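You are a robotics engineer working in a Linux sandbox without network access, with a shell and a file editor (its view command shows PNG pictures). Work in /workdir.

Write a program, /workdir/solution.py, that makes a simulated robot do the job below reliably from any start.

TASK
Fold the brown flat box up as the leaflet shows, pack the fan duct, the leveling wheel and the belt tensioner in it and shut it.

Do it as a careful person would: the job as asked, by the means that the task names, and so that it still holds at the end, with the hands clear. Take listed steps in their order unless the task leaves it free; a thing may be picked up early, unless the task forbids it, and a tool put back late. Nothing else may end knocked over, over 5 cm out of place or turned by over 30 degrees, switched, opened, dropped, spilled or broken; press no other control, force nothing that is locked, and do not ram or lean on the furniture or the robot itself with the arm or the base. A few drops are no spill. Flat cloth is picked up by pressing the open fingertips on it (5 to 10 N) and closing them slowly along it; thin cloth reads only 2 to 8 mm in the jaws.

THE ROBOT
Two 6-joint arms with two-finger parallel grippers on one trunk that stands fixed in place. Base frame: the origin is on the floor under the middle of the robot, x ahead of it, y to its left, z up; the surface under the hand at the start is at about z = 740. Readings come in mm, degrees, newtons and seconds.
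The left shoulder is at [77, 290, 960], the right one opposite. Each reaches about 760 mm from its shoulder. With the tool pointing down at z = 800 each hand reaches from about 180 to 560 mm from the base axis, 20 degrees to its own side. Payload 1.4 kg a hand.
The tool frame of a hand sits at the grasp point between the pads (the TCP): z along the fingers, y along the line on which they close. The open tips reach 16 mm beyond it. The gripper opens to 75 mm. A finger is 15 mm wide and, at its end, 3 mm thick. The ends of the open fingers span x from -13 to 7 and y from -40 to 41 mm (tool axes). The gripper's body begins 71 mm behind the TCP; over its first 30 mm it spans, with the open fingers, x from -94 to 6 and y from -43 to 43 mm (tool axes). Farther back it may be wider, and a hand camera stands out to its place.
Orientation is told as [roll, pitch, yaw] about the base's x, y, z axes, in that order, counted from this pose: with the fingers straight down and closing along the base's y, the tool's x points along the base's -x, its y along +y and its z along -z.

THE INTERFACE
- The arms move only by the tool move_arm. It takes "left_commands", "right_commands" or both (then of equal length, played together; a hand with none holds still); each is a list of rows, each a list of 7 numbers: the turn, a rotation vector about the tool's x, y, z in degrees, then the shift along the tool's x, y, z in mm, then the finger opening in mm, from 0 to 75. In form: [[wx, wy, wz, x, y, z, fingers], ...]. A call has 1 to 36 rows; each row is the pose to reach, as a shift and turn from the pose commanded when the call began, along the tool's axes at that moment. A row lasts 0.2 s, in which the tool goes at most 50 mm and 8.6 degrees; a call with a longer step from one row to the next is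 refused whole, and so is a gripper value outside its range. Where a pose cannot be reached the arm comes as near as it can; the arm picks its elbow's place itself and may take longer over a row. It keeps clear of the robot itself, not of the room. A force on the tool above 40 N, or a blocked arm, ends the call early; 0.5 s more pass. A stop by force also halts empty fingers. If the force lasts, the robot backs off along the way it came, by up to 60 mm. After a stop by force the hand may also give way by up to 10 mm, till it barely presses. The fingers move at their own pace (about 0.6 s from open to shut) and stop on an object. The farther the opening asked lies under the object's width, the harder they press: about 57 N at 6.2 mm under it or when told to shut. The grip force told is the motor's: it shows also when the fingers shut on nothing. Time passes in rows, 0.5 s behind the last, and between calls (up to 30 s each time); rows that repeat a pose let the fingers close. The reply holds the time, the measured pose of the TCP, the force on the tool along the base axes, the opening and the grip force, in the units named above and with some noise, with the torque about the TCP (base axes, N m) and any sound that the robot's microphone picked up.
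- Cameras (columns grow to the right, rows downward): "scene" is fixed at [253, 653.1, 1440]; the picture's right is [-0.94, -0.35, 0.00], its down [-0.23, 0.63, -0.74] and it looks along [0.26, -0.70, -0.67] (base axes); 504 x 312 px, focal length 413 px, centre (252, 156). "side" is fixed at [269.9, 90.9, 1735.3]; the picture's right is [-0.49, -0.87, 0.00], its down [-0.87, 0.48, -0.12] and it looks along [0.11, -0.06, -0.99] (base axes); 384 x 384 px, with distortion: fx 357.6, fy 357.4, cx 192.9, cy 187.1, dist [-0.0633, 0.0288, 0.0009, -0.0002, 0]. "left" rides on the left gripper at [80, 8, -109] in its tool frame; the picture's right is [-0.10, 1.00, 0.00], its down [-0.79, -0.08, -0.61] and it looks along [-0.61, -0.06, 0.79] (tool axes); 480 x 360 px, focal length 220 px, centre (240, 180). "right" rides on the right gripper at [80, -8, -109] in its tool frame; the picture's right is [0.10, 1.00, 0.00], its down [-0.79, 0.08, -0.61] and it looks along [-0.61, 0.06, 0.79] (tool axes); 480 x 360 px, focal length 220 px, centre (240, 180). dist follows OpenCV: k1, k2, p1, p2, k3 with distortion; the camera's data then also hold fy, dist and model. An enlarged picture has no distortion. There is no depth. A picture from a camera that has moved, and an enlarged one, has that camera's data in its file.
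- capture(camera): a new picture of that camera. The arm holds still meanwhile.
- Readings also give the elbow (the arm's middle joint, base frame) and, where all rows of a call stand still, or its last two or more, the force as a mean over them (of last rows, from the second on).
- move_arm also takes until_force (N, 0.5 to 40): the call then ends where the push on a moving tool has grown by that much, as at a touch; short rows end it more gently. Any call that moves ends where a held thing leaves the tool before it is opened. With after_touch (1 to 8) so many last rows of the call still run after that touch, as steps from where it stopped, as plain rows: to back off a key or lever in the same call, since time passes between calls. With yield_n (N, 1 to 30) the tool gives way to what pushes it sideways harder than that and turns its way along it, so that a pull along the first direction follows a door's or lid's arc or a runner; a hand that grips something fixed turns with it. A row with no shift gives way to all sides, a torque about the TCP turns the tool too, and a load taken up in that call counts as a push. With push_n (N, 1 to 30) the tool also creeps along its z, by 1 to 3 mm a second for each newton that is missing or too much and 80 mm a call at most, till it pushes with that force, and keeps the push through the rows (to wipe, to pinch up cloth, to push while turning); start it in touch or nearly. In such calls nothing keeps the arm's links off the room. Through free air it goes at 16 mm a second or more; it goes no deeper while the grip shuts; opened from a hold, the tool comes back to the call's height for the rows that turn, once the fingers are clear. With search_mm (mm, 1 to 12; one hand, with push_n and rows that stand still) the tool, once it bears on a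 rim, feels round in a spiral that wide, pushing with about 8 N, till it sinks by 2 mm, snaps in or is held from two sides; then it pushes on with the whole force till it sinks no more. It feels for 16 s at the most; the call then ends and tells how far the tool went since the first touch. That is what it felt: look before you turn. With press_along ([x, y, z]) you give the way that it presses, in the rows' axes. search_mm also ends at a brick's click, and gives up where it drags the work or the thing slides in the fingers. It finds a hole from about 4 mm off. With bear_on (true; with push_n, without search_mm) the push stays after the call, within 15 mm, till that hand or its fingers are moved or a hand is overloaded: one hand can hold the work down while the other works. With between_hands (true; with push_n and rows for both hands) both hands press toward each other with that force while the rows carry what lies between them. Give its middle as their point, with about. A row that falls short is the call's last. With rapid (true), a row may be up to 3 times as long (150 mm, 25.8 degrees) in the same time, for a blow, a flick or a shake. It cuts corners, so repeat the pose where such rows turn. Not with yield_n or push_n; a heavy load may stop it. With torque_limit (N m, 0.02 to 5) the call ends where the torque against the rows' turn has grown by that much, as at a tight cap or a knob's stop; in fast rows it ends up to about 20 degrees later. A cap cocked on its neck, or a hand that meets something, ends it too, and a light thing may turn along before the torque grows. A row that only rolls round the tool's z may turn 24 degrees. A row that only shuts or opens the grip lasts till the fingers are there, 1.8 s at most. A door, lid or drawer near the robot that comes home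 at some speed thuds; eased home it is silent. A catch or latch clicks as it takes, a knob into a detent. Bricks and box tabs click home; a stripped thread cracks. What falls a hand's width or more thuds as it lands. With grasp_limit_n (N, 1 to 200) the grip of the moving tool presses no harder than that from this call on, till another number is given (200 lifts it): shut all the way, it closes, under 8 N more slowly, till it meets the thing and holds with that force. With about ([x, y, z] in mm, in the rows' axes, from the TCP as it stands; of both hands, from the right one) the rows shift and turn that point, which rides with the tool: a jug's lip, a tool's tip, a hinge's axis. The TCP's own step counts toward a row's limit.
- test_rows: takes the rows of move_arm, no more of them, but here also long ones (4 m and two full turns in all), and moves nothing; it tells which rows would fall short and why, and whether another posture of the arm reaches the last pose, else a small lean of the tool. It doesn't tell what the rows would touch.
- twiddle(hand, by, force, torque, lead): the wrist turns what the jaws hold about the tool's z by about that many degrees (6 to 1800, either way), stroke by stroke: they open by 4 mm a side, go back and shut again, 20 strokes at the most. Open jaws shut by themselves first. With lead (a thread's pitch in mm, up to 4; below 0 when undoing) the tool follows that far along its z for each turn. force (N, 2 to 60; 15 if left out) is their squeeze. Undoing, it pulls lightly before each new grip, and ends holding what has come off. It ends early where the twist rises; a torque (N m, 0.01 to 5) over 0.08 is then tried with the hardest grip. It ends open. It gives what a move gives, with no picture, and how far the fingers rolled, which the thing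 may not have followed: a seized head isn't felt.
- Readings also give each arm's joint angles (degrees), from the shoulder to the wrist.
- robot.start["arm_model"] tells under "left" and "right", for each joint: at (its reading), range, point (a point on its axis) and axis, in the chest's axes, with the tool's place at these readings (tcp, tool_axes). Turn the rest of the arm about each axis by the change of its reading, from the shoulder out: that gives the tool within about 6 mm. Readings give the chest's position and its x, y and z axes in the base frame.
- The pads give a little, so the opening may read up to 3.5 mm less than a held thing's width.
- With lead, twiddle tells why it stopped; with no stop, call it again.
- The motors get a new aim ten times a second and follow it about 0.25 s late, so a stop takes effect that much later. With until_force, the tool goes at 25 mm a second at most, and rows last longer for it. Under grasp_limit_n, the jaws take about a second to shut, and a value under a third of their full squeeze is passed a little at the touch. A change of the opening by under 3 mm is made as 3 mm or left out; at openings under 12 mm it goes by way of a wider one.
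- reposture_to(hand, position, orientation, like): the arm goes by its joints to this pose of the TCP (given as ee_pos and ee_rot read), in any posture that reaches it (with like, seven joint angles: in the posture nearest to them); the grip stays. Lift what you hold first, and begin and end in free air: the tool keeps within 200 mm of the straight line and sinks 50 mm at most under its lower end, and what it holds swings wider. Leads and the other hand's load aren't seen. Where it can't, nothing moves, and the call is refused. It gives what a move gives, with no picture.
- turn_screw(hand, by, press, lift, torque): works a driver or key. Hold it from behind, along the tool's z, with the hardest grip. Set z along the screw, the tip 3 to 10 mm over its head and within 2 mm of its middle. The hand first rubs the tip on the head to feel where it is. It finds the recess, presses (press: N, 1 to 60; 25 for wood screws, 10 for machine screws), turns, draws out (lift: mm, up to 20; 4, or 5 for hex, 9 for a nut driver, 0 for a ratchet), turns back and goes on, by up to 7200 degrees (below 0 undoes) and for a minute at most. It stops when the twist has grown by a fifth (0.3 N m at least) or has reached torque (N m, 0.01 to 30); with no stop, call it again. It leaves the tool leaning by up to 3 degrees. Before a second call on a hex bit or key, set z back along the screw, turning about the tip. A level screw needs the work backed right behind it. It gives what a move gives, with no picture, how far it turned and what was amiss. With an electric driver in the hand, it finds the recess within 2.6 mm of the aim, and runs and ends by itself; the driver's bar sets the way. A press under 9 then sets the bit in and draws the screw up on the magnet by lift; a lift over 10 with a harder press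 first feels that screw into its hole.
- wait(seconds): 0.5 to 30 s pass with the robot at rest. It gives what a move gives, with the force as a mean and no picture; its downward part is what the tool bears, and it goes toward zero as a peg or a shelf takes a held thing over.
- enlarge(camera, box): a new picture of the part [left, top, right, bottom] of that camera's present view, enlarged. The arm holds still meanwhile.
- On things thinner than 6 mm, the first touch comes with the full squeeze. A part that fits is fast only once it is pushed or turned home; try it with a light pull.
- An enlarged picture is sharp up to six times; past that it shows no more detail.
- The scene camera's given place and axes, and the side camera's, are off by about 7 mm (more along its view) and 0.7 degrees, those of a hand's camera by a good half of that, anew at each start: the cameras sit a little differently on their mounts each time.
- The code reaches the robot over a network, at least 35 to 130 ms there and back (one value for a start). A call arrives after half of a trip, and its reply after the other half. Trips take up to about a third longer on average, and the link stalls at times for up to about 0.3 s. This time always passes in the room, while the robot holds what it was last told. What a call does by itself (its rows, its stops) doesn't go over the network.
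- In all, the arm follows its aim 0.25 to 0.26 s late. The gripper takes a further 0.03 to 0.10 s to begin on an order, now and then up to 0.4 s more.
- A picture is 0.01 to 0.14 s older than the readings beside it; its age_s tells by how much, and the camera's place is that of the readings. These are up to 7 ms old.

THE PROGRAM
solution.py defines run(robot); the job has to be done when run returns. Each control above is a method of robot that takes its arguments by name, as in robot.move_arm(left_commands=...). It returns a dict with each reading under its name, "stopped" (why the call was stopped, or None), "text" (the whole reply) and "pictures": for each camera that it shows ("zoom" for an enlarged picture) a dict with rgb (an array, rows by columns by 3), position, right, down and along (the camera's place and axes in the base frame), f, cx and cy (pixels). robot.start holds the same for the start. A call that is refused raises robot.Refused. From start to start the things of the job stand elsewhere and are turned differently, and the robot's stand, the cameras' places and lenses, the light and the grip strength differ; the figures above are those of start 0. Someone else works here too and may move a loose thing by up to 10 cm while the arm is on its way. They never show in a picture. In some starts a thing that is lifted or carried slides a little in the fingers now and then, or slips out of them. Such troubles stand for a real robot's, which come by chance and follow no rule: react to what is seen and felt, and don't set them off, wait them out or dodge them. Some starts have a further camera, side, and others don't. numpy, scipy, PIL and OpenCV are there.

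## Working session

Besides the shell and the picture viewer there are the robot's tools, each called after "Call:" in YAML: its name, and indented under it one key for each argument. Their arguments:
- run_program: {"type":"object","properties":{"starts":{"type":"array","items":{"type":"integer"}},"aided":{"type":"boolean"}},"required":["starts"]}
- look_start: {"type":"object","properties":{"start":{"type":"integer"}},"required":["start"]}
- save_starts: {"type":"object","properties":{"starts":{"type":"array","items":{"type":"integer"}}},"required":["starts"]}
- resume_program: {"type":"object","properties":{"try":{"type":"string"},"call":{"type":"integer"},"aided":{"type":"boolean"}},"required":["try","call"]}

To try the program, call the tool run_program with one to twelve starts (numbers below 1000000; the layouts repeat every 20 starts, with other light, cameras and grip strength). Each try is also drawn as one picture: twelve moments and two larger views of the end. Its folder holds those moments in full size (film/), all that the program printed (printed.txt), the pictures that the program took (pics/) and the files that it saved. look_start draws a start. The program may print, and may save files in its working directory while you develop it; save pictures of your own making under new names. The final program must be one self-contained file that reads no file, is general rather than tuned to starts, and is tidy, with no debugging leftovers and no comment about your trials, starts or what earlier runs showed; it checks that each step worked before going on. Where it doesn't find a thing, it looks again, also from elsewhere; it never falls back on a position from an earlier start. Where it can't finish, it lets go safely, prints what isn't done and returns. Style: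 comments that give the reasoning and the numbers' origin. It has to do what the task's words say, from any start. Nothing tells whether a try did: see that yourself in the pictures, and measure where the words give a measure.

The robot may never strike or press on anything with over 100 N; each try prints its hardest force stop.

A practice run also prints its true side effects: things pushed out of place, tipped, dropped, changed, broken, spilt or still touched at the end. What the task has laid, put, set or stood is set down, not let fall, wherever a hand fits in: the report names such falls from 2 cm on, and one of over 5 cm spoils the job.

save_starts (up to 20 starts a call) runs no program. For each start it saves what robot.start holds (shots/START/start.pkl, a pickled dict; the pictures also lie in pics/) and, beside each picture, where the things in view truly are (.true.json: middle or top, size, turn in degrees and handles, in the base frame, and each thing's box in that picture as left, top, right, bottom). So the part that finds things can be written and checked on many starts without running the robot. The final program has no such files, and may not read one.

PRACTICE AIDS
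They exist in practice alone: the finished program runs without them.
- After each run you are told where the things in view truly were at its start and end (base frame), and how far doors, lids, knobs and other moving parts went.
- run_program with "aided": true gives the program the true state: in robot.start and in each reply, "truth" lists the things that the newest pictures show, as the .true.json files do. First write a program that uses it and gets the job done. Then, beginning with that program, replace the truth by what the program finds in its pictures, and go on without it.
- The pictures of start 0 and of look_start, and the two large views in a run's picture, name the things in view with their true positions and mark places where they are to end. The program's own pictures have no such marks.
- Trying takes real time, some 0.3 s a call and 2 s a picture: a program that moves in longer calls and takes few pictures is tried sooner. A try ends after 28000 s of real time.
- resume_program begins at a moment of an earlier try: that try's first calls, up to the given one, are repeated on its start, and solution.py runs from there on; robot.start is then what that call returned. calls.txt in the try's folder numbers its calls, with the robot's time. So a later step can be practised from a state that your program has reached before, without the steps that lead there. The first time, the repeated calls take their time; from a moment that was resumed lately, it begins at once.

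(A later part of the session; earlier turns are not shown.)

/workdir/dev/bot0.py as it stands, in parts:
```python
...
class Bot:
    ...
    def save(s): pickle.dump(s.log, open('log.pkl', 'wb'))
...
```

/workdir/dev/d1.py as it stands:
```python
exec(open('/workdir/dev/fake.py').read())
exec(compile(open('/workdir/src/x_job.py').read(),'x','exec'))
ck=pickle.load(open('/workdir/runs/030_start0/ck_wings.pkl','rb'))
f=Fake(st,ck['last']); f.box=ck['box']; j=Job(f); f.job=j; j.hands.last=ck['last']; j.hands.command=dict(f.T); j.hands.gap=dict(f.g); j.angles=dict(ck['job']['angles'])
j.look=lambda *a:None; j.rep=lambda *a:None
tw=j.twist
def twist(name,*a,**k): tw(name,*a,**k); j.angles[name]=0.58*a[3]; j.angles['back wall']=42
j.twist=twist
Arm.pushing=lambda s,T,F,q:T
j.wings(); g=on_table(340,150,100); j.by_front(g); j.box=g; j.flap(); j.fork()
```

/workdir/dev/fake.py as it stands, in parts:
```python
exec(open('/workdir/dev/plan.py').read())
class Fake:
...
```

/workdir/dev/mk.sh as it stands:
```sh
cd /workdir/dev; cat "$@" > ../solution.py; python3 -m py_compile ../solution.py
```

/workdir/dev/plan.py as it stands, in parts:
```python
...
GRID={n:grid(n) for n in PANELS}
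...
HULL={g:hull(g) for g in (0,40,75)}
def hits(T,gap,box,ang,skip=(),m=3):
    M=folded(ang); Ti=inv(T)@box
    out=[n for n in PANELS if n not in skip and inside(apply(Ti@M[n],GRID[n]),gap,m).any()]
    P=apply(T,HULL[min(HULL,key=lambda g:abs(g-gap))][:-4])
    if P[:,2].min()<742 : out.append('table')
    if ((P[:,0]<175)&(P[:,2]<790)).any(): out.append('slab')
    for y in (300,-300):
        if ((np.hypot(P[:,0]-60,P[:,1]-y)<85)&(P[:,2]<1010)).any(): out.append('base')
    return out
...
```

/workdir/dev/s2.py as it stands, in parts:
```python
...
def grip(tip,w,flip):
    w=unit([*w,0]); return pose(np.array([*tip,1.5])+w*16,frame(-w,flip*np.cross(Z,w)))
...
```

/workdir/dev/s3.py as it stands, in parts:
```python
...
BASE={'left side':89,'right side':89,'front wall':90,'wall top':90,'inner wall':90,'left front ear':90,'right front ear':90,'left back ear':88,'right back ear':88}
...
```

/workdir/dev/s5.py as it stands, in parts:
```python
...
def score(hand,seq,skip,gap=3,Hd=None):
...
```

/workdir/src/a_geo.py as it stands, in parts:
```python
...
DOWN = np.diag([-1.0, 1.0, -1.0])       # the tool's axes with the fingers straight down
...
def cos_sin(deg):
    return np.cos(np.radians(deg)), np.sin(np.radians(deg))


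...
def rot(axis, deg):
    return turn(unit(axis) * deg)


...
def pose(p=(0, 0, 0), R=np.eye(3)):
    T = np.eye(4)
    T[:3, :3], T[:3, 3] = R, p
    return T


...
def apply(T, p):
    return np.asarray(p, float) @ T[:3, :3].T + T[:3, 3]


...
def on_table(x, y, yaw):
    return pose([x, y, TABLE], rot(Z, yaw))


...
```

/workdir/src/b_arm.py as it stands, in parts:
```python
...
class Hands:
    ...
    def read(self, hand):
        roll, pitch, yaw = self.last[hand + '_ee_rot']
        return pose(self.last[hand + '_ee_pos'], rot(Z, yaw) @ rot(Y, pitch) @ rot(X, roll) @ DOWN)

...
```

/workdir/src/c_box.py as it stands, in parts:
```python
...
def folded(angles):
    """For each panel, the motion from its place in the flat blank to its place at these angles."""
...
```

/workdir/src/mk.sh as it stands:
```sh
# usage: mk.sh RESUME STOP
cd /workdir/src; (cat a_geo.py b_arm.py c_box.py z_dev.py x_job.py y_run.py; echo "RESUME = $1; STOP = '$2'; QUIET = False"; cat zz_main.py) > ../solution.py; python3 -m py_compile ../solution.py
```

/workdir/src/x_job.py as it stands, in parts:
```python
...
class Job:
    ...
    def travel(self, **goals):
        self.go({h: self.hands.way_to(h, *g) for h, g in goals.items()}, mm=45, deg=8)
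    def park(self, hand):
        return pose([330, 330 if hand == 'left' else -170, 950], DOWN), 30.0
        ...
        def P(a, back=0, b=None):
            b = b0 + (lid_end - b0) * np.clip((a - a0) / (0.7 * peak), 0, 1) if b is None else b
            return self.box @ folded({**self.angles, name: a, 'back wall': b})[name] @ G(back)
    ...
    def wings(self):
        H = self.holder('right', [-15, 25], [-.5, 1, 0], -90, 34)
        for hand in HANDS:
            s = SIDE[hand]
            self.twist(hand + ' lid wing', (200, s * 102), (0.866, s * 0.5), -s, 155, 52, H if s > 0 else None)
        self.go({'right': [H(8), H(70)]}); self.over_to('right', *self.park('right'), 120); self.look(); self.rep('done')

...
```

Call:
resume_program:
  try: "030_start0"
  call: 159
  aided: true

```text
start 0: the program ran to its end; ended at 238 s after 2 calls; force stops 0; side effects: none; picture: runs/031_start0/film.png
truly, at the start (base frame, mm): brown flat box middle [347.0, 92.0, 741.0], turned -83.0 degrees; fan duct middle [334.0, -163.0, 753.0], turned -74.0 degrees; brown flat box inside top [349.0, 92.0, 743.0], turned -83.0 degrees; leveling wheel middle [412.0, -148.0, 753.0], turned -80.0 degrees; belt tensioner middle [491.0, -134.0, 753.0], turned -88.0 degrees; spares tray middle [412.0, -148.0, 744.0], turned -80.0 degrees; brown flat box left side middle [335.0, 195.0, 741.0], turned to 0.0 degrees (shut 90.0, open 0.0); brown flat box front wall middle [260.0, 82.0, 741.0], turned to -0.0 degrees (shut 90.0, open 0.0); brown flat box left front ear middle [245.0, 184.0, 741.0], turned to -0.0 degrees (shut 90.0, open 0.0); brown flat box wall top middle [235.0, 79.0, 741.0], turned to -0.0 degrees (shut 90.0, open 0.0); brown flat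 box inner wall middle [211.0, 76.0, 741.0], turned to 0.0 degrees (shut 90.0, open 0.0); brown flat box left back ear middle [422.0, 205.0, 741.0], turned to 0.0 degrees (shut 90.0, open 0.0); brown flat box back wall middle [435.0, 103.0, 741.0], turned to -0.0 degrees (shut 90.0, open 0.0); brown flat box right side middle [360.0, -10.0, 741.0], turned to 0.0 degrees (shut 90.0, open 0.0); brown flat box right front ear middle [270.0, -21.0, 741.0], turned to -0.0 degrees (shut 90.0, open 0.0); brown flat box right back ear middle [447.0, 1.0, 741.0], turned to 0.0 degrees (shut 90.0, open 0.0)
truly, at the end (base frame, mm): brown flat box middle [411.0, 163.0, 741.0], turned 71.0 degrees; fan duct middle [334.0, -163.0, 753.0], turned -74.0 degrees; brown flat box inside top [409.0, 163.0, 743.0], turned 71.0 degrees; leveling wheel middle [412.0, -148.0, 753.0], turned -80.0 degrees; belt tensioner middle [491.0, -134.0, 753.0], turned -88.0 degrees; brown flat box left lid wing middle [235.0, 124.0, 803.0], turned to 1.1 degrees (shut 90.0, open 0.0); brown flat box left side middle [384.0, 85.0, 763.0], turned to 88.9 degrees (shut 90.0, open 0.0); brown flat box left back ear middle [330.0, 129.0, 763.0], turned to 83.6 degrees (shut 90.0, open 0.0); brown flat box lid middle [266.0, 212.0, 801.0], turned to -0.5 degrees (shut 90.0, open 0.0); brown flat box back wall middle [331.0, 190.0, 754.0], turned to 35.2 degrees (shut 90.0, open 0.0); brown flat box wall top middle [471.0, 142.0, 785.0], turned to 85.1 degrees (shut 90.0, open 0.0); brown flat box inner wall middle [467.0, 144.0, 764.0], turned to 93.9 degrees (shut 90.0, open 0.0); brown flat box lid flap middle [205.0, 232.0, 846.0], turned to 0.0 degrees (shut 90.0, open 0.0); brown flat box front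 wall middle [474.0, 141.0, 763.0], turned to 89.3 degrees (shut 90.0, open 0.0); spares tray middle [412.0, -148.0, 744.0], turned -80.0 degrees; brown flat box right back ear middle [368.0, 238.0, 763.0], turned to 85.9 degrees (shut 90.0, open 0.0)
truly, parts that move: brown flat box left side turns from 90 (shut) to 0 (open) degrees: 0 at the start, 0 to 88.9 on the way, 88.9 at the end; brown flat box front wall turns from 90 (shut) to 0 (open) degrees: -0 at the start, -0 to 90.5 on the way, 89.3 at the end; brown flat box left front ear turns from 90 (shut) to 0 (open) degrees: -0 at the start, -0 to -0 on the way, -0 at the end; brown flat box wall top turns from 90 (shut) to 0 (open) degrees: -0 at the start, -0 to 86.6 on the way, 85.1 at the end; brown flat box inner wall turns from 90 (shut) to 0 (open) degrees: 0 at the start, 0 to 94.7 on the way, 93.9 at the end; brown flat box left back ear turns from 90 (shut) to 0 (open) degrees: 0 at the start, 0 to 88.8 on the way, 83.6 at the end; brown flat box back wall turns from 90 (shut) to 0 (open) degrees: -0 at the start, -0.4 to 81.2 on the way, 35.2 at the end; brown flat box right side turns from 90 (shut) to 0 (open) degrees: 0 at the start, 0 to 89 on the way, 88.9 at the end
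== wings call 159 t 233.6
  move cut short: row 8 (row 8: the arm would meet the other arm; short by 3.0 mm and 1.0 degrees)
TROUBLE cut box 411 163 161 t0 LS 89 FW 89 WT 85 IW 94 BW 35 LBE 84 RBE 86
```

```bash
cd /workdir; cut -c1-170 runs/031_start0/printed.txt | sed 's/LS 8. RS 8. //; s/LFE 90 RFE 90//; s/FW .. WT .. IW ..//'
```

```text
== wings call 159 t 233.6
  move cut short: row 8 (row 8: the arm would meet the other arm; short by 3.0 mm and 1.0 degrees)
TROUBLE cut box 411 163 161 t0 LS 89  BW 35 LBE 84 RBE 86
```

```bash
cd /workdir/src; python3 - <<'E'
s=open('x_job.py').read()
s=s.replace("""-90, 34)
        for hand""","""-90, 34)
        self.travel(right=self.park('right'))
        for hand""")
open('x_job.py','w').write(s)
E
python3 ../dev/d1.py | head -8; sh mk.sh "('030_start0','wings')" end
```

```text
    1 wings:253 travel:38                rows  6 apart 114 margin 17 reach 394-405 
    2 twist:241 over_to:230              rows  2 apart 125 margin 12 reach 452-465 
    3 twist:241 over_to:232              rows 24 apart  48 margin  6 reach 306-463 
    4 twist:242 over_to:230              rows  1 apart 204 margin 17 reach 394-394 
    5 twist:242 over_to:232              rows 12 apart 165 margin 19 reach 405-495 
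    6 twist:7 twist:242                  rows  7 apart 163 margin 45 reach 487-490 r:bottom r:table
    7 twist:7 twist:244                  rows  6 apart 153 margin 31 reach 273-295 l:left_lid_wing
    8 twist:7 twist:245                  rows 31 apart  64 margin 24 reach 188-280 l:left_lid_wing
```

Call:
resume_program:
  try: "030_start0"
  call: 159
  aided: true

```text
start 0: the program ran to its end; ended at 242 s after 3 calls; force stops 0; side effects: none; picture: runs/032_start0/film.png
truly, at the start (base frame, mm): brown flat box middle [347.0, 92.0, 741.0], turned -83.0 degrees; fan duct middle [334.0, -163.0, 753.0], turned -74.0 degrees; brown flat box inside top [349.0, 92.0, 743.0], turned -83.0 degrees; leveling wheel middle [412.0, -148.0, 753.0], turned -80.0 degrees; belt tensioner middle [491.0, -134.0, 753.0], turned -88.0 degrees; spares tray middle [412.0, -148.0, 744.0], turned -80.0 degrees; brown flat box left side middle [335.0, 195.0, 741.0], turned to 0.0 degrees (shut 90.0, open 0.0); brown flat box front wall middle [260.0, 82.0, 741.0], turned to -0.0 degrees (shut 90.0, open 0.0); brown flat box left front ear middle [245.0, 184.0, 741.0], turned to -0.0 degrees (shut 90.0, open 0.0); brown flat box wall top middle [235.0, 79.0, 741.0], turned to -0.0 degrees (shut 90.0, open 0.0); brown flat box inner wall middle [211.0, 76.0, 741.0], turned to 0.0 degrees (shut 90.0, open 0.0); brown flat box left back ear middle [422.0, 205.0, 741.0], turned to 0.0 degrees (shut 90.0, open 0.0); brown flat box back wall middle [435.0, 103.0, 741.0], turned to -0.0 degrees (shut 90.0, open 0.0); brown flat box right side middle [360.0, -10.0, 741.0], turned to 0.0 degrees (shut 90.0, open 0.0); brown flat box right front ear middle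 [270.0, -21.0, 741.0], turned to -0.0 degrees (shut 90.0, open 0.0); brown flat box right back ear middle [447.0, 1.0, 741.0], turned to 0.0 degrees (shut 90.0, open 0.0)
truly, at the end (base frame, mm): brown flat box middle [411.0, 163.0, 741.0], turned 71.0 degrees; fan duct middle [334.0, -163.0, 753.0], turned -74.0 degrees; brown flat box inside top [409.0, 163.0, 743.0], turned 71.0 degrees; leveling wheel middle [412.0, -148.0, 753.0], turned -80.0 degrees; belt tensioner middle [491.0, -134.0, 753.0], turned -88.0 degrees; brown flat box left lid wing middle [235.0, 124.0, 803.0], turned to 1.1 degrees (shut 90.0, open 0.0); brown flat box lid flap middle [205.0, 232.0, 846.0], turned to 0.0 degrees (shut 90.0, open 0.0); brown flat box lid middle [266.0, 212.0, 801.0], turned to -0.5 degrees (shut 90.0, open 0.0); brown flat box left back ear middle [330.0, 129.0, 763.0], turned to 83.6 degrees (shut 90.0, open 0.0); spares tray middle [412.0, -148.0, 744.0], turned -80.0 degrees; brown flat box back wall middle [331.0, 190.0, 754.0], turned to 35.2 degrees (shut 90.0, open 0.0); brown flat box right lid wing middle [294.0, 300.0, 803.0], turned to 1.2 degrees (shut 90.0, open 0.0); brown flat box left side middle [384.0, 85.0, 763.0], turned to 88.9 degrees (shut 90.0, open 0.0); brown flat box right back ear middle [368.0, 238.0, 763.0], turned to 85.9 degrees (shut 90.0, open 0.0); brown flat box left front ear middle [453.0, 91.0, 763.0], turned to 89.5 degrees (shut 90.0, open 0.0); brown flat box wall top middle [471.0, 142.0, 785.0], turned to 85.1 degrees (shut 90.0, open 0.0)
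truly, parts that move: brown flat box left side turns from 90 (shut) to 0 (open) degrees: 0 at the start, 0 to 88.9 on the way, 88.9 at the end; brown flat box front wall turns from 90 (shut) to 0 (open) degrees: -0 at the start, -0 to 89.3 on the way, 89.3 at the end; brown flat box left front ear turns from 90 (shut) to 0 (open) degrees: -0 at the start, -0 to 89.5 on the way, 89.5 at the end; brown flat box wall top turns from 90 (shut) to 0 (open) degrees: -0 at the start, -0 to 85.1 on the way, 85.1 at the end; brown flat box inner wall turns from 90 (shut) to 0 (open) degrees: 0 at the start, 0 to 93.9 on the way, 93.9 at the end; brown flat box left back ear turns from 90 (shut) to 0 (open) degrees: 0 at the start, 0 to 83.6 on the way, 83.6 at the end; brown flat box back wall turns from 90 (shut) to 0 (open) degrees: -0 at the start, -0 to 35.2 on the way, 35.2 at the end; brown flat box right side turns from 90 (shut) to 0 (open) degrees: 0 at the start, 0 to 88.9 on the way, 88.9 at the end
== wings call 159 t 233.6
  move cut short: row 22 (row 22: the arm would meet the robot's body; short by 7.0 mm and 3.0 degrees)
TROUBLE cut box 411 163 161 t0 LS 89 WT 85 BW 35 LFE 90 LBE 84 RBE 86
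```

```bash
cd /workdir; python3 -c "
from PIL import Image
a=Image.open('runs/032_start0/film.png').crop((0,600,640,1000)); b=Image.open('shots/0/pics/000_side.png').resize((768,768)); c=Image.open('runs/030_start0/pics/'+sorted(f for f in __import__('os').listdir('runs/030_start0/pics') if f.endswith('left.png'))[-1])
m=Image.new('RGB',(1408,768)); m.paste(a,(0,0)); m.paste(b,(640,0)); m.paste(c,(0,404)); m.save('v/a.png')"; python3 - <<'E'
import pickle
L=pickle.load(open('/workdir/runs/032_start0/log.pkl','rb'))
print(L[-1]['reply']['text'])
E
```

```text
time_s: 242.2
left_ee_pos: [162.3, 95.8, 890.0]
left_ee_rot: [55.3, 7.2, -69.9]
left_force: [1.1, 0.0, -0.1]
left_ft_torque: [0.01, 0.0, 0.04]
left_finger_gap: 45.6
left_grip_force: 0.0
left_joint angles: [91.3, 27.8, 0.0, 113.3, 71.9, 137.7, 32.6]
left_elbow: [57.0, 156.9, 1192.9]
left hand out of reach, approached as far as the arm can: row 22 (row 22: the arm would meet the robot's body; short by 7.0 mm and 3.0 degrees)
right_ee_pos: [329.6, -169.4, 948.2]
right_ee_rot: [-0.2, 0.3, 0.1]
right_force: [1.6, 0.7, 0.4]
right_ft_torque: [-0.04, -0.02, 0.0]
right_finger_gap: 30.0
right_grip_force: 0.0
right_joint angles: [22.7, 15.5, 0.0, 94.2, 70.7, 90.1, 22.6]
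right_elbow: [143.9, -265.0, 1214.0]
left joints allow a turn about the tool's z of: [0.0, -80.0]
chest position: [0.1, 0.1, 960.0]
chest axes: [[1.0, 0.0, 0.0], [0.0, 1.0, 0.0], [0.0, 0.0, 1.0]]
```

View /workdir/v/a.png

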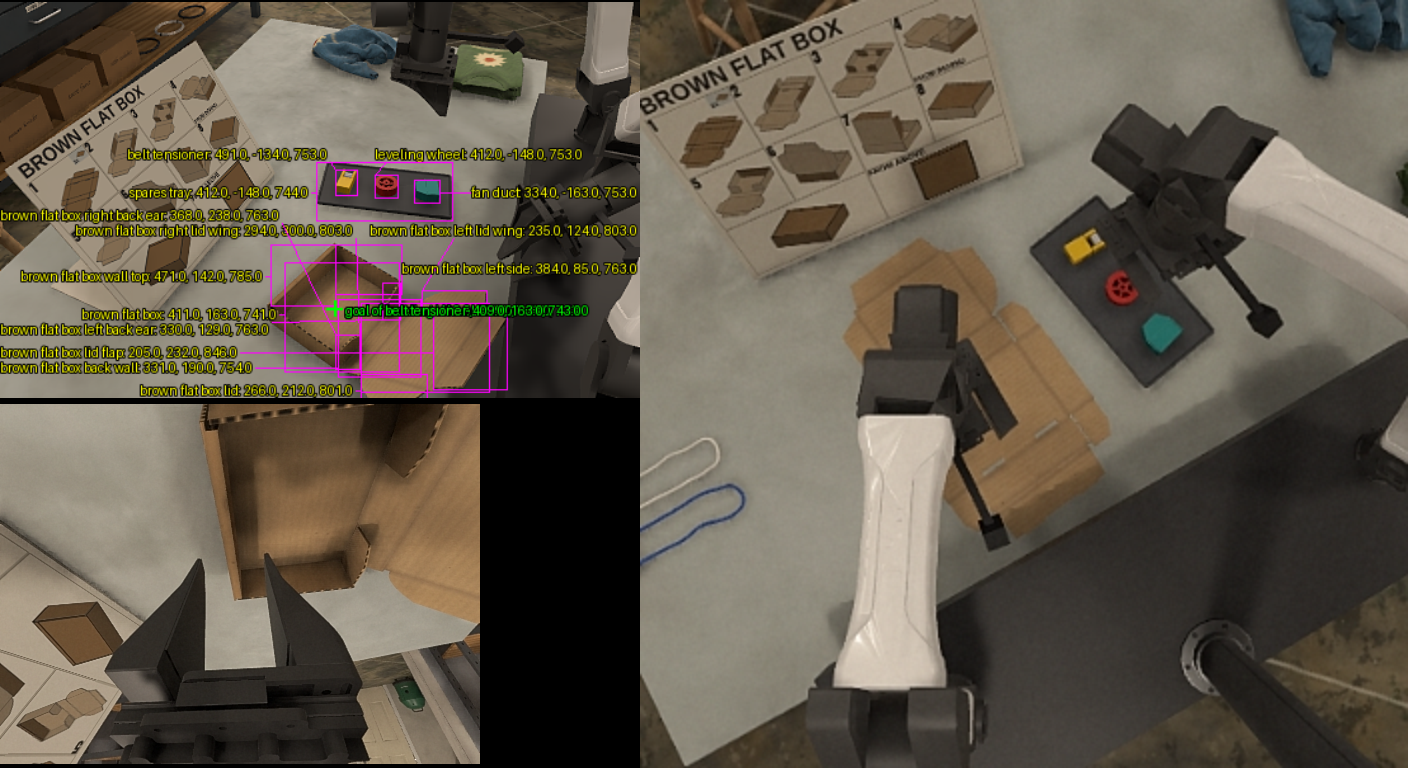

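```bash
cd /workdir; cat > /tmp/t.py <<'E'
import pickle, numpy as np, cv2
st=pickle.load(open('/workdir/shots/0/start.pkl','rb')); P=st['pictures']
def ray(c,u,v):
    x,y=(u-c['cx'])/c['f'],(v-c['cy'])/c['f']
    if 'dist' in c: x,y=cv2.undistortPoints(np.array([[[x,y]]],float),np.eye(3),np.array(c['dist']))[0,0]
    return np.array(c['position']),np.array(c['along'])+x*np.array(c['right'])+y*np.array(c['down'])
for z in (740,800,850,880,900):
    o=[]
    for n,u,v in (('side',155,302.5),('side',384,172.5),('scene',423,75),('scene',393,230),('side',290,330),('side',274,330)):
        p,d=ray(P[n],u,v); o.append((p+d*(z-p[2])/d[2])[:2].round())
    print(z,o)
E
python3 /tmp/t.py; python3 -c "
from PIL import Image
Image.open('/workdir/shots/3/pics/000_scene.png').resize((1008,624)).save('/workdir/v/a.png')"
```

```text
740 [array([153., 274.]), array([ 148., -469.]), array([ 145., -638.]), array([165.,  39.]), array([-90.,  -9.]), array([-68.,  29.])]
800 [array([160., 263.]), array([ 155., -435.]), array([ 154., -527.]), array([172.,  92.]), array([-68.,  -3.]), array([-48.,  33.])]
850 [array([166., 254.]), array([ 161., -407.]), array([ 162., -435.]), array([179., 136.]), array([-50.,   2.]), array([-31.,  36.])]
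880 [array([169., 248.]), array([ 165., -390.]), array([ 166., -379.]), array([182., 162.]), array([-39.,   5.]), array([-21.,  38.])]
900 [array([172., 245.]), array([ 167., -379.]), array([ 169., -343.]), array([185., 180.]), array([-32.,   7.]), array([-14.,  39.])]
```

View /workdir/v/all_scene.png

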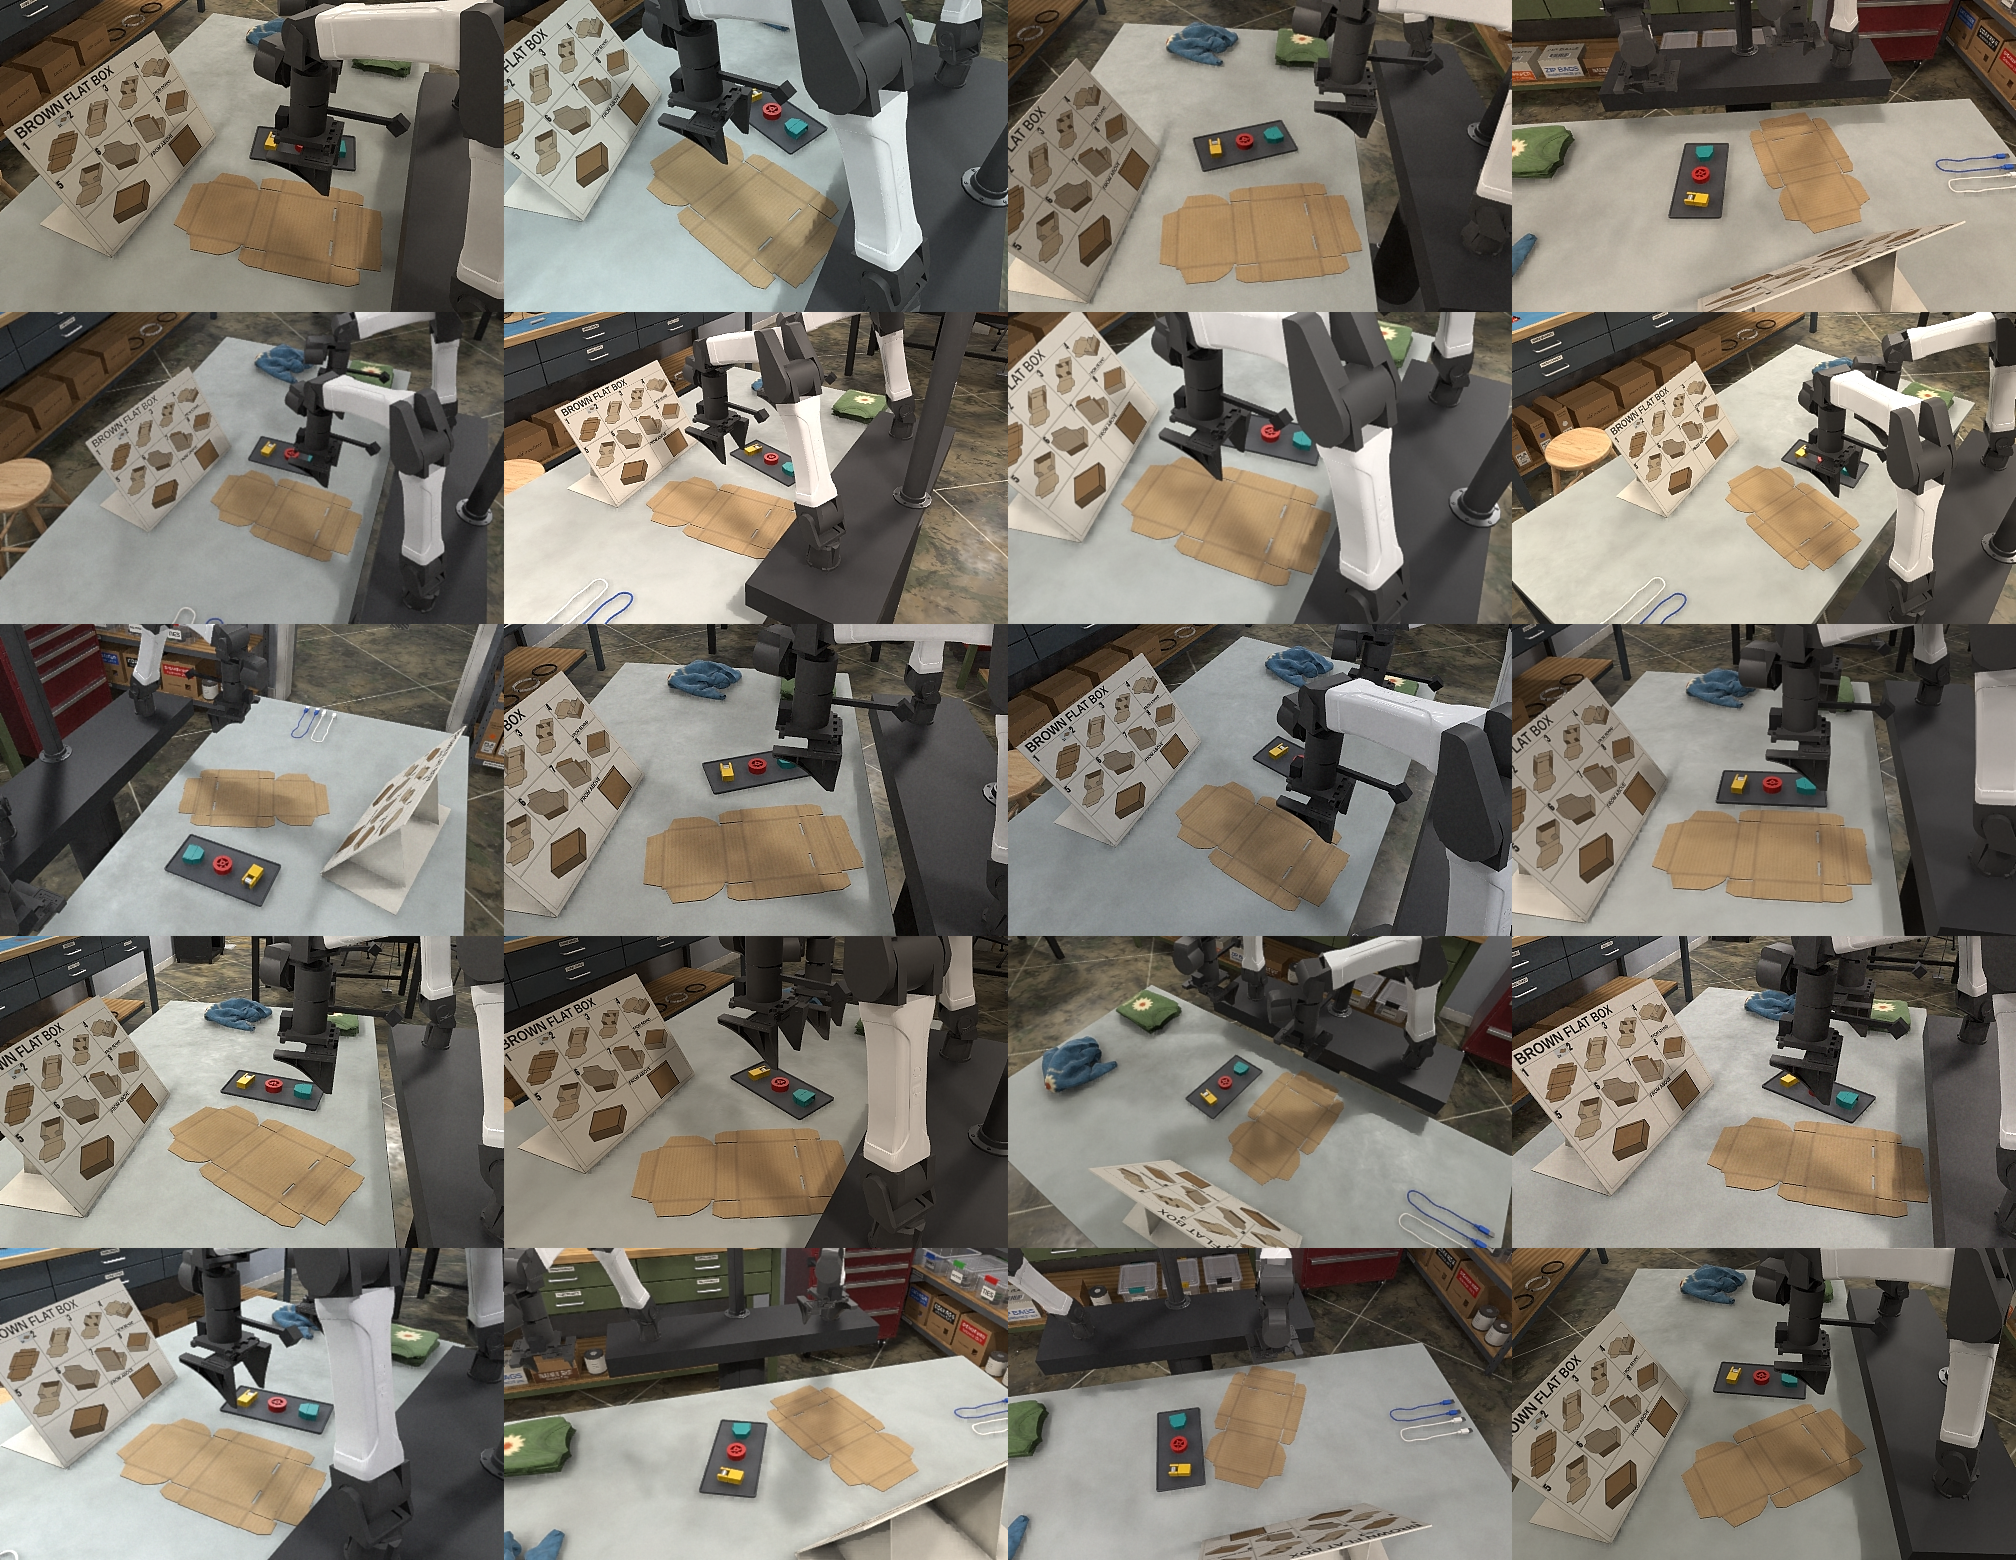

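```bash
cd /workdir; python3 - <<'E'
s=open('dev/plan.py').read()
s=s.replace("""    if ((P[:,0]<175)&(P[:,2]<790)).any(): out.append('slab')""","""    if slab(P)<SLABM: out.append('slab')
    if np.hypot(P[:,0]+43,P[:,1]).min()<45: out.append('mast')""")
s=s.replace("def hits(","""SLABM=18
def slab(P):
    d=np.maximum(np.abs(P-[45,0,835])-[123,400,35],0); return np.linalg.norm(d,axis=1).min()
def box_slab(box,ang):
    M=folded(ang); return min(slab(apply(box@M[n],GRID[n][-60:])) for n in ('lid','lid flap','left lid wing','right lid wing'))
def hits(""")
open('dev/plan.py','w').write(s)
E
cat >> dev/s5.py <<'E'
if args[0]=='cal':
    T=pose([162.3,95.8,890],rot(Z,-69.9)@rot(Y,7.2)@rot(X,55.3)@DOWN); print(slab(apply(T,HULL[40])))
if args[0]=='wing4':
 for th,cx,cy,D0 in eval(args[1]):
    box=on_table(cx,cy,th); o='%d %d %d D%d slab %.0f '%(th,cx,cy,D0,box_slab(box,{'back wall':D0}))
    for s,side in ((1,'left'),(-1,'right')):
      name=side+' lid wing'; best=[]
      for psi in (50,60,75):
        c,n=cos_sin(psi)
        G=grip((203,s*102),(n,s*c),-s)
        for D1 in (60,75,90):
            seq=[]
            for a in (-1,*np.linspace(0,155,7)):
                D=D0+(D1-D0)*np.clip(a/100,0,1); b=min(D,52+(D-52)*0.5)
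                ang={**BASE,'back wall':b,'lid':D-b,name:max(a,0)}; seq.append((box,ang,box@folded(ang)[name]@G@pose([0,0,-45*(a<0)])))
            r=score('left',seq,(name,'lid flap'),gap=30 if 0 else 3)
            if r: best.append((min(r[0],(r[1]-150)/3,(516-r[2])),psi,D1))
      best.sort(reverse=True)
      o+=' %s %s'%(side,[tuple(int(v) for v in b) for b in best[:3]])
    print(o,flush=True)
E
python3 dev/s5.py cal | tail -1; (timeout 550 python3 dev/s5.py wing4 "[(th,cx,170,D) for th in (135,150) for cx in (370,410,450) for D in (36,52,65,80)]" > v/s5a.txt &  timeout 550 python3 dev/s5.py wing4 "[(th,cx,170,D) for th in (165,180) for cx in (370,410,450) for D in (36,52,65,80)]" > v/s5b.txt; wait); tail -n +7 v/s5a.txt; tail -n +7 v/s5b.txt
```

```text
0.0
135 370 170 D36 slab 0  left [] right [(21, 75, 75), (16, 75, 90), (7, 75, 60)]
135 370 170 D52 slab 12  left [] right [(24, 75, 75), (16, 75, 90), (7, 75, 60)]
135 370 170 D65 slab 33  left [] right [(21, 75, 75), (16, 75, 90), (7, 75, 60)]
135 370 170 D80 slab 60  left [(24, 75, 75), (16, 75, 90)] right [(13, 75, 75), (13, 75, 90), (7, 75, 60)]
135 410 170 D36 slab 32  left [] right [(23, 75, 75), (17, 75, 60), (11, 75, 90)]
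135 410 170 D52 slab 52  left [] right [(24, 75, 75), (17, 75, 60), (11, 75, 90)]
135 410 170 D65 slab 72  left [] right [(19, 75, 75), (17, 75, 60), (11, 75, 90)]
135 410 170 D80 slab 99  left [(28, 75, 75), (28, 75, 60), (13, 75, 90)] right [(8, 75, 75), (8, 75, 60), (6, 75, 90)]
135 450 170 D36 slab 72  left [] right [(22, 75, 75), (17, 75, 60), (4, 75, 90)]
135 450 170 D52 slab 92  left [] right [(22, 75, 75), (17, 75, 60), (4, 75, 90)]
135 450 170 D65 slab 112  left [(6, 75, 90), (6, 75, 75), (6, 75, 60)] right [(16, 75, 75), (16, 75, 60), (2, 75, 90)]
135 450 170 D80 slab 139  left [(29, 75, 60), (28, 75, 75), (27, 60, 60)] right [(2, 75, 75), (2, 75, 60)]
150 370 170 D36 slab 0  left [] right []
150 370 170 D52 slab 10  left [] right [(33, 75, 75), (19, 60, 75), (15, 75, 90)]
150 370 170 D65 slab 35  left [] right [(30, 75, 75), (16, 60, 75), (15, 75, 90)]
150 370 170 D80 slab 68  left [(26, 75, 75), (15, 75, 90)] right [(21, 75, 75), (15, 75, 90), (8, 60, 75)]
150 410 170 D36 slab 13  left [] right [(20, 60, 60), (16, 60, 75), (6, 50, 60)]
150 410 170 D52 slab 50  left [] right [(31, 75, 75), (20, 60, 60), (16, 60, 75)]
150 410 170 D65 slab 75  left [(22, 75, 75), (22, 75, 60), (11, 75, 90)] right [(29, 75, 75), (15, 60, 60), (14, 75, 60)]
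150 410 170 D80 slab 108  left [(28, 75, 75), (22, 75, 60), (21, 60, 60)] right [(19, 75, 75), (14, 75, 60), (9, 75, 90)]
150 450 170 D36 slab 53  left [] right [(28, 75, 75), (24, 75, 60), (21, 60, 60)]
150 450 170 D52 slab 90  left [] right [(28, 75, 75), (24, 75, 60), (20, 60, 60)]
150 450 170 D65 slab 115  left [(26, 75, 75), (26, 75, 60), (5, 75, 90)] right [(25, 75, 75), (24, 75, 60), (13, 60, 60)]
150 450 170 D80 slab 147  left [(30, 75, 60), (27, 75, 75), (23, 60, 60)] right [(16, 75, 75), (16, 75, 60), (1, 75, 90)]
165 370 170 D36 slab 0  left [] right []
165 370 170 D52 slab 19  left [] right [(22, 50, 60), (9, 50, 75)]
165 370 170 D65 slab 49  left [] right [(26, 60, 60), (20, 75, 75), (19, 60, 75)]
165 370 170 D80 slab 86  left [(20, 75, 75), (15, 75, 90), (8, 60, 75)] right [(26, 75, 75), (18, 60, 60), (16, 60, 75)]
165 410 170 D36 slab 5  left [] right []
165 410 170 D52 slab 52  left [] right [(30, 60, 60), (24, 50, 60), (15, 60, 75)]
165 410 170 D65 slab 89  left [(30, 75, 75), (15, 75, 60), (10, 75, 90)] right [(29, 75, 75), (29, 60, 60), (20, 50, 60)]
165 410 170 D80 slab 125  left [(21, 75, 75), (15, 75, 60), (10, 75, 90)] right [(27, 75, 75), (19, 75, 60), (18, 60, 60)]
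165 450 170 D36 slab 45  left [] right [(21, 50, 60)]
165 450 170 D52 slab 88  left [] right [(32, 60, 60), (21, 50, 60), (19, 75, 75)]
165 450 170 D65 slab 129  left [(28, 75, 75), (25, 75, 60), (23, 60, 60)] right [(28, 75, 75), (28, 75, 60), (28, 60, 60)]
165 450 170 D80 slab 165  left [(22, 75, 75), (22, 75, 60), (9, 60, 60)] right [(26, 75, 60), (25, 75, 75), (16, 60, 60)]
180 370 170 D36 slab 0  left [] right []
180 370 170 D52 slab 28  left [] right []
180 370 170 D65 slab 69  left [(21, 75, 75), (16, 75, 90), (7, 75, 60)] right [(15, 50, 60), (9, 50, 75), (8, 60, 75)]
180 370 170 D80 slab 111  left [(12, 75, 90), (12, 75, 75), (7, 75, 60)] right [(25, 60, 60), (24, 75, 75), (22, 50, 60)]
180 410 170 D36 slab 12  left [] right []
180 410 170 D52 slab 60  left [(29, 75, 75), (15, 75, 60), (11, 75, 90)] right []
180 410 170 D65 slab 105  left [(23, 75, 75), (15, 75, 60), (11, 75, 90)] right [(22, 50, 60), (15, 60, 75), (15, 60, 60)]
180 410 170 D80 slab 151  left [(12, 75, 75), (12, 75, 60), (7, 75, 90)] right [(31, 75, 60), (31, 75, 75), (28, 60, 60)]
180 450 170 D36 slab 52  left [] right []
180 450 170 D52 slab 96  left [(27, 75, 75), (24, 75, 60), (10, 60, 60)] right [(15, 50, 60), (4, 60, 75), (4, 60, 60)]
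180 450 170 D65 slab 141  left [(24, 75, 60), (23, 75, 75), (4, 60, 60)] right [(23, 60, 60), (20, 50, 60), (16, 75, 75)]
180 450 170 D80 slab 190  left [(10, 75, 75), (10, 75, 60)] right [(33, 75, 60), (28, 75, 75), (28, 60, 60)]
```

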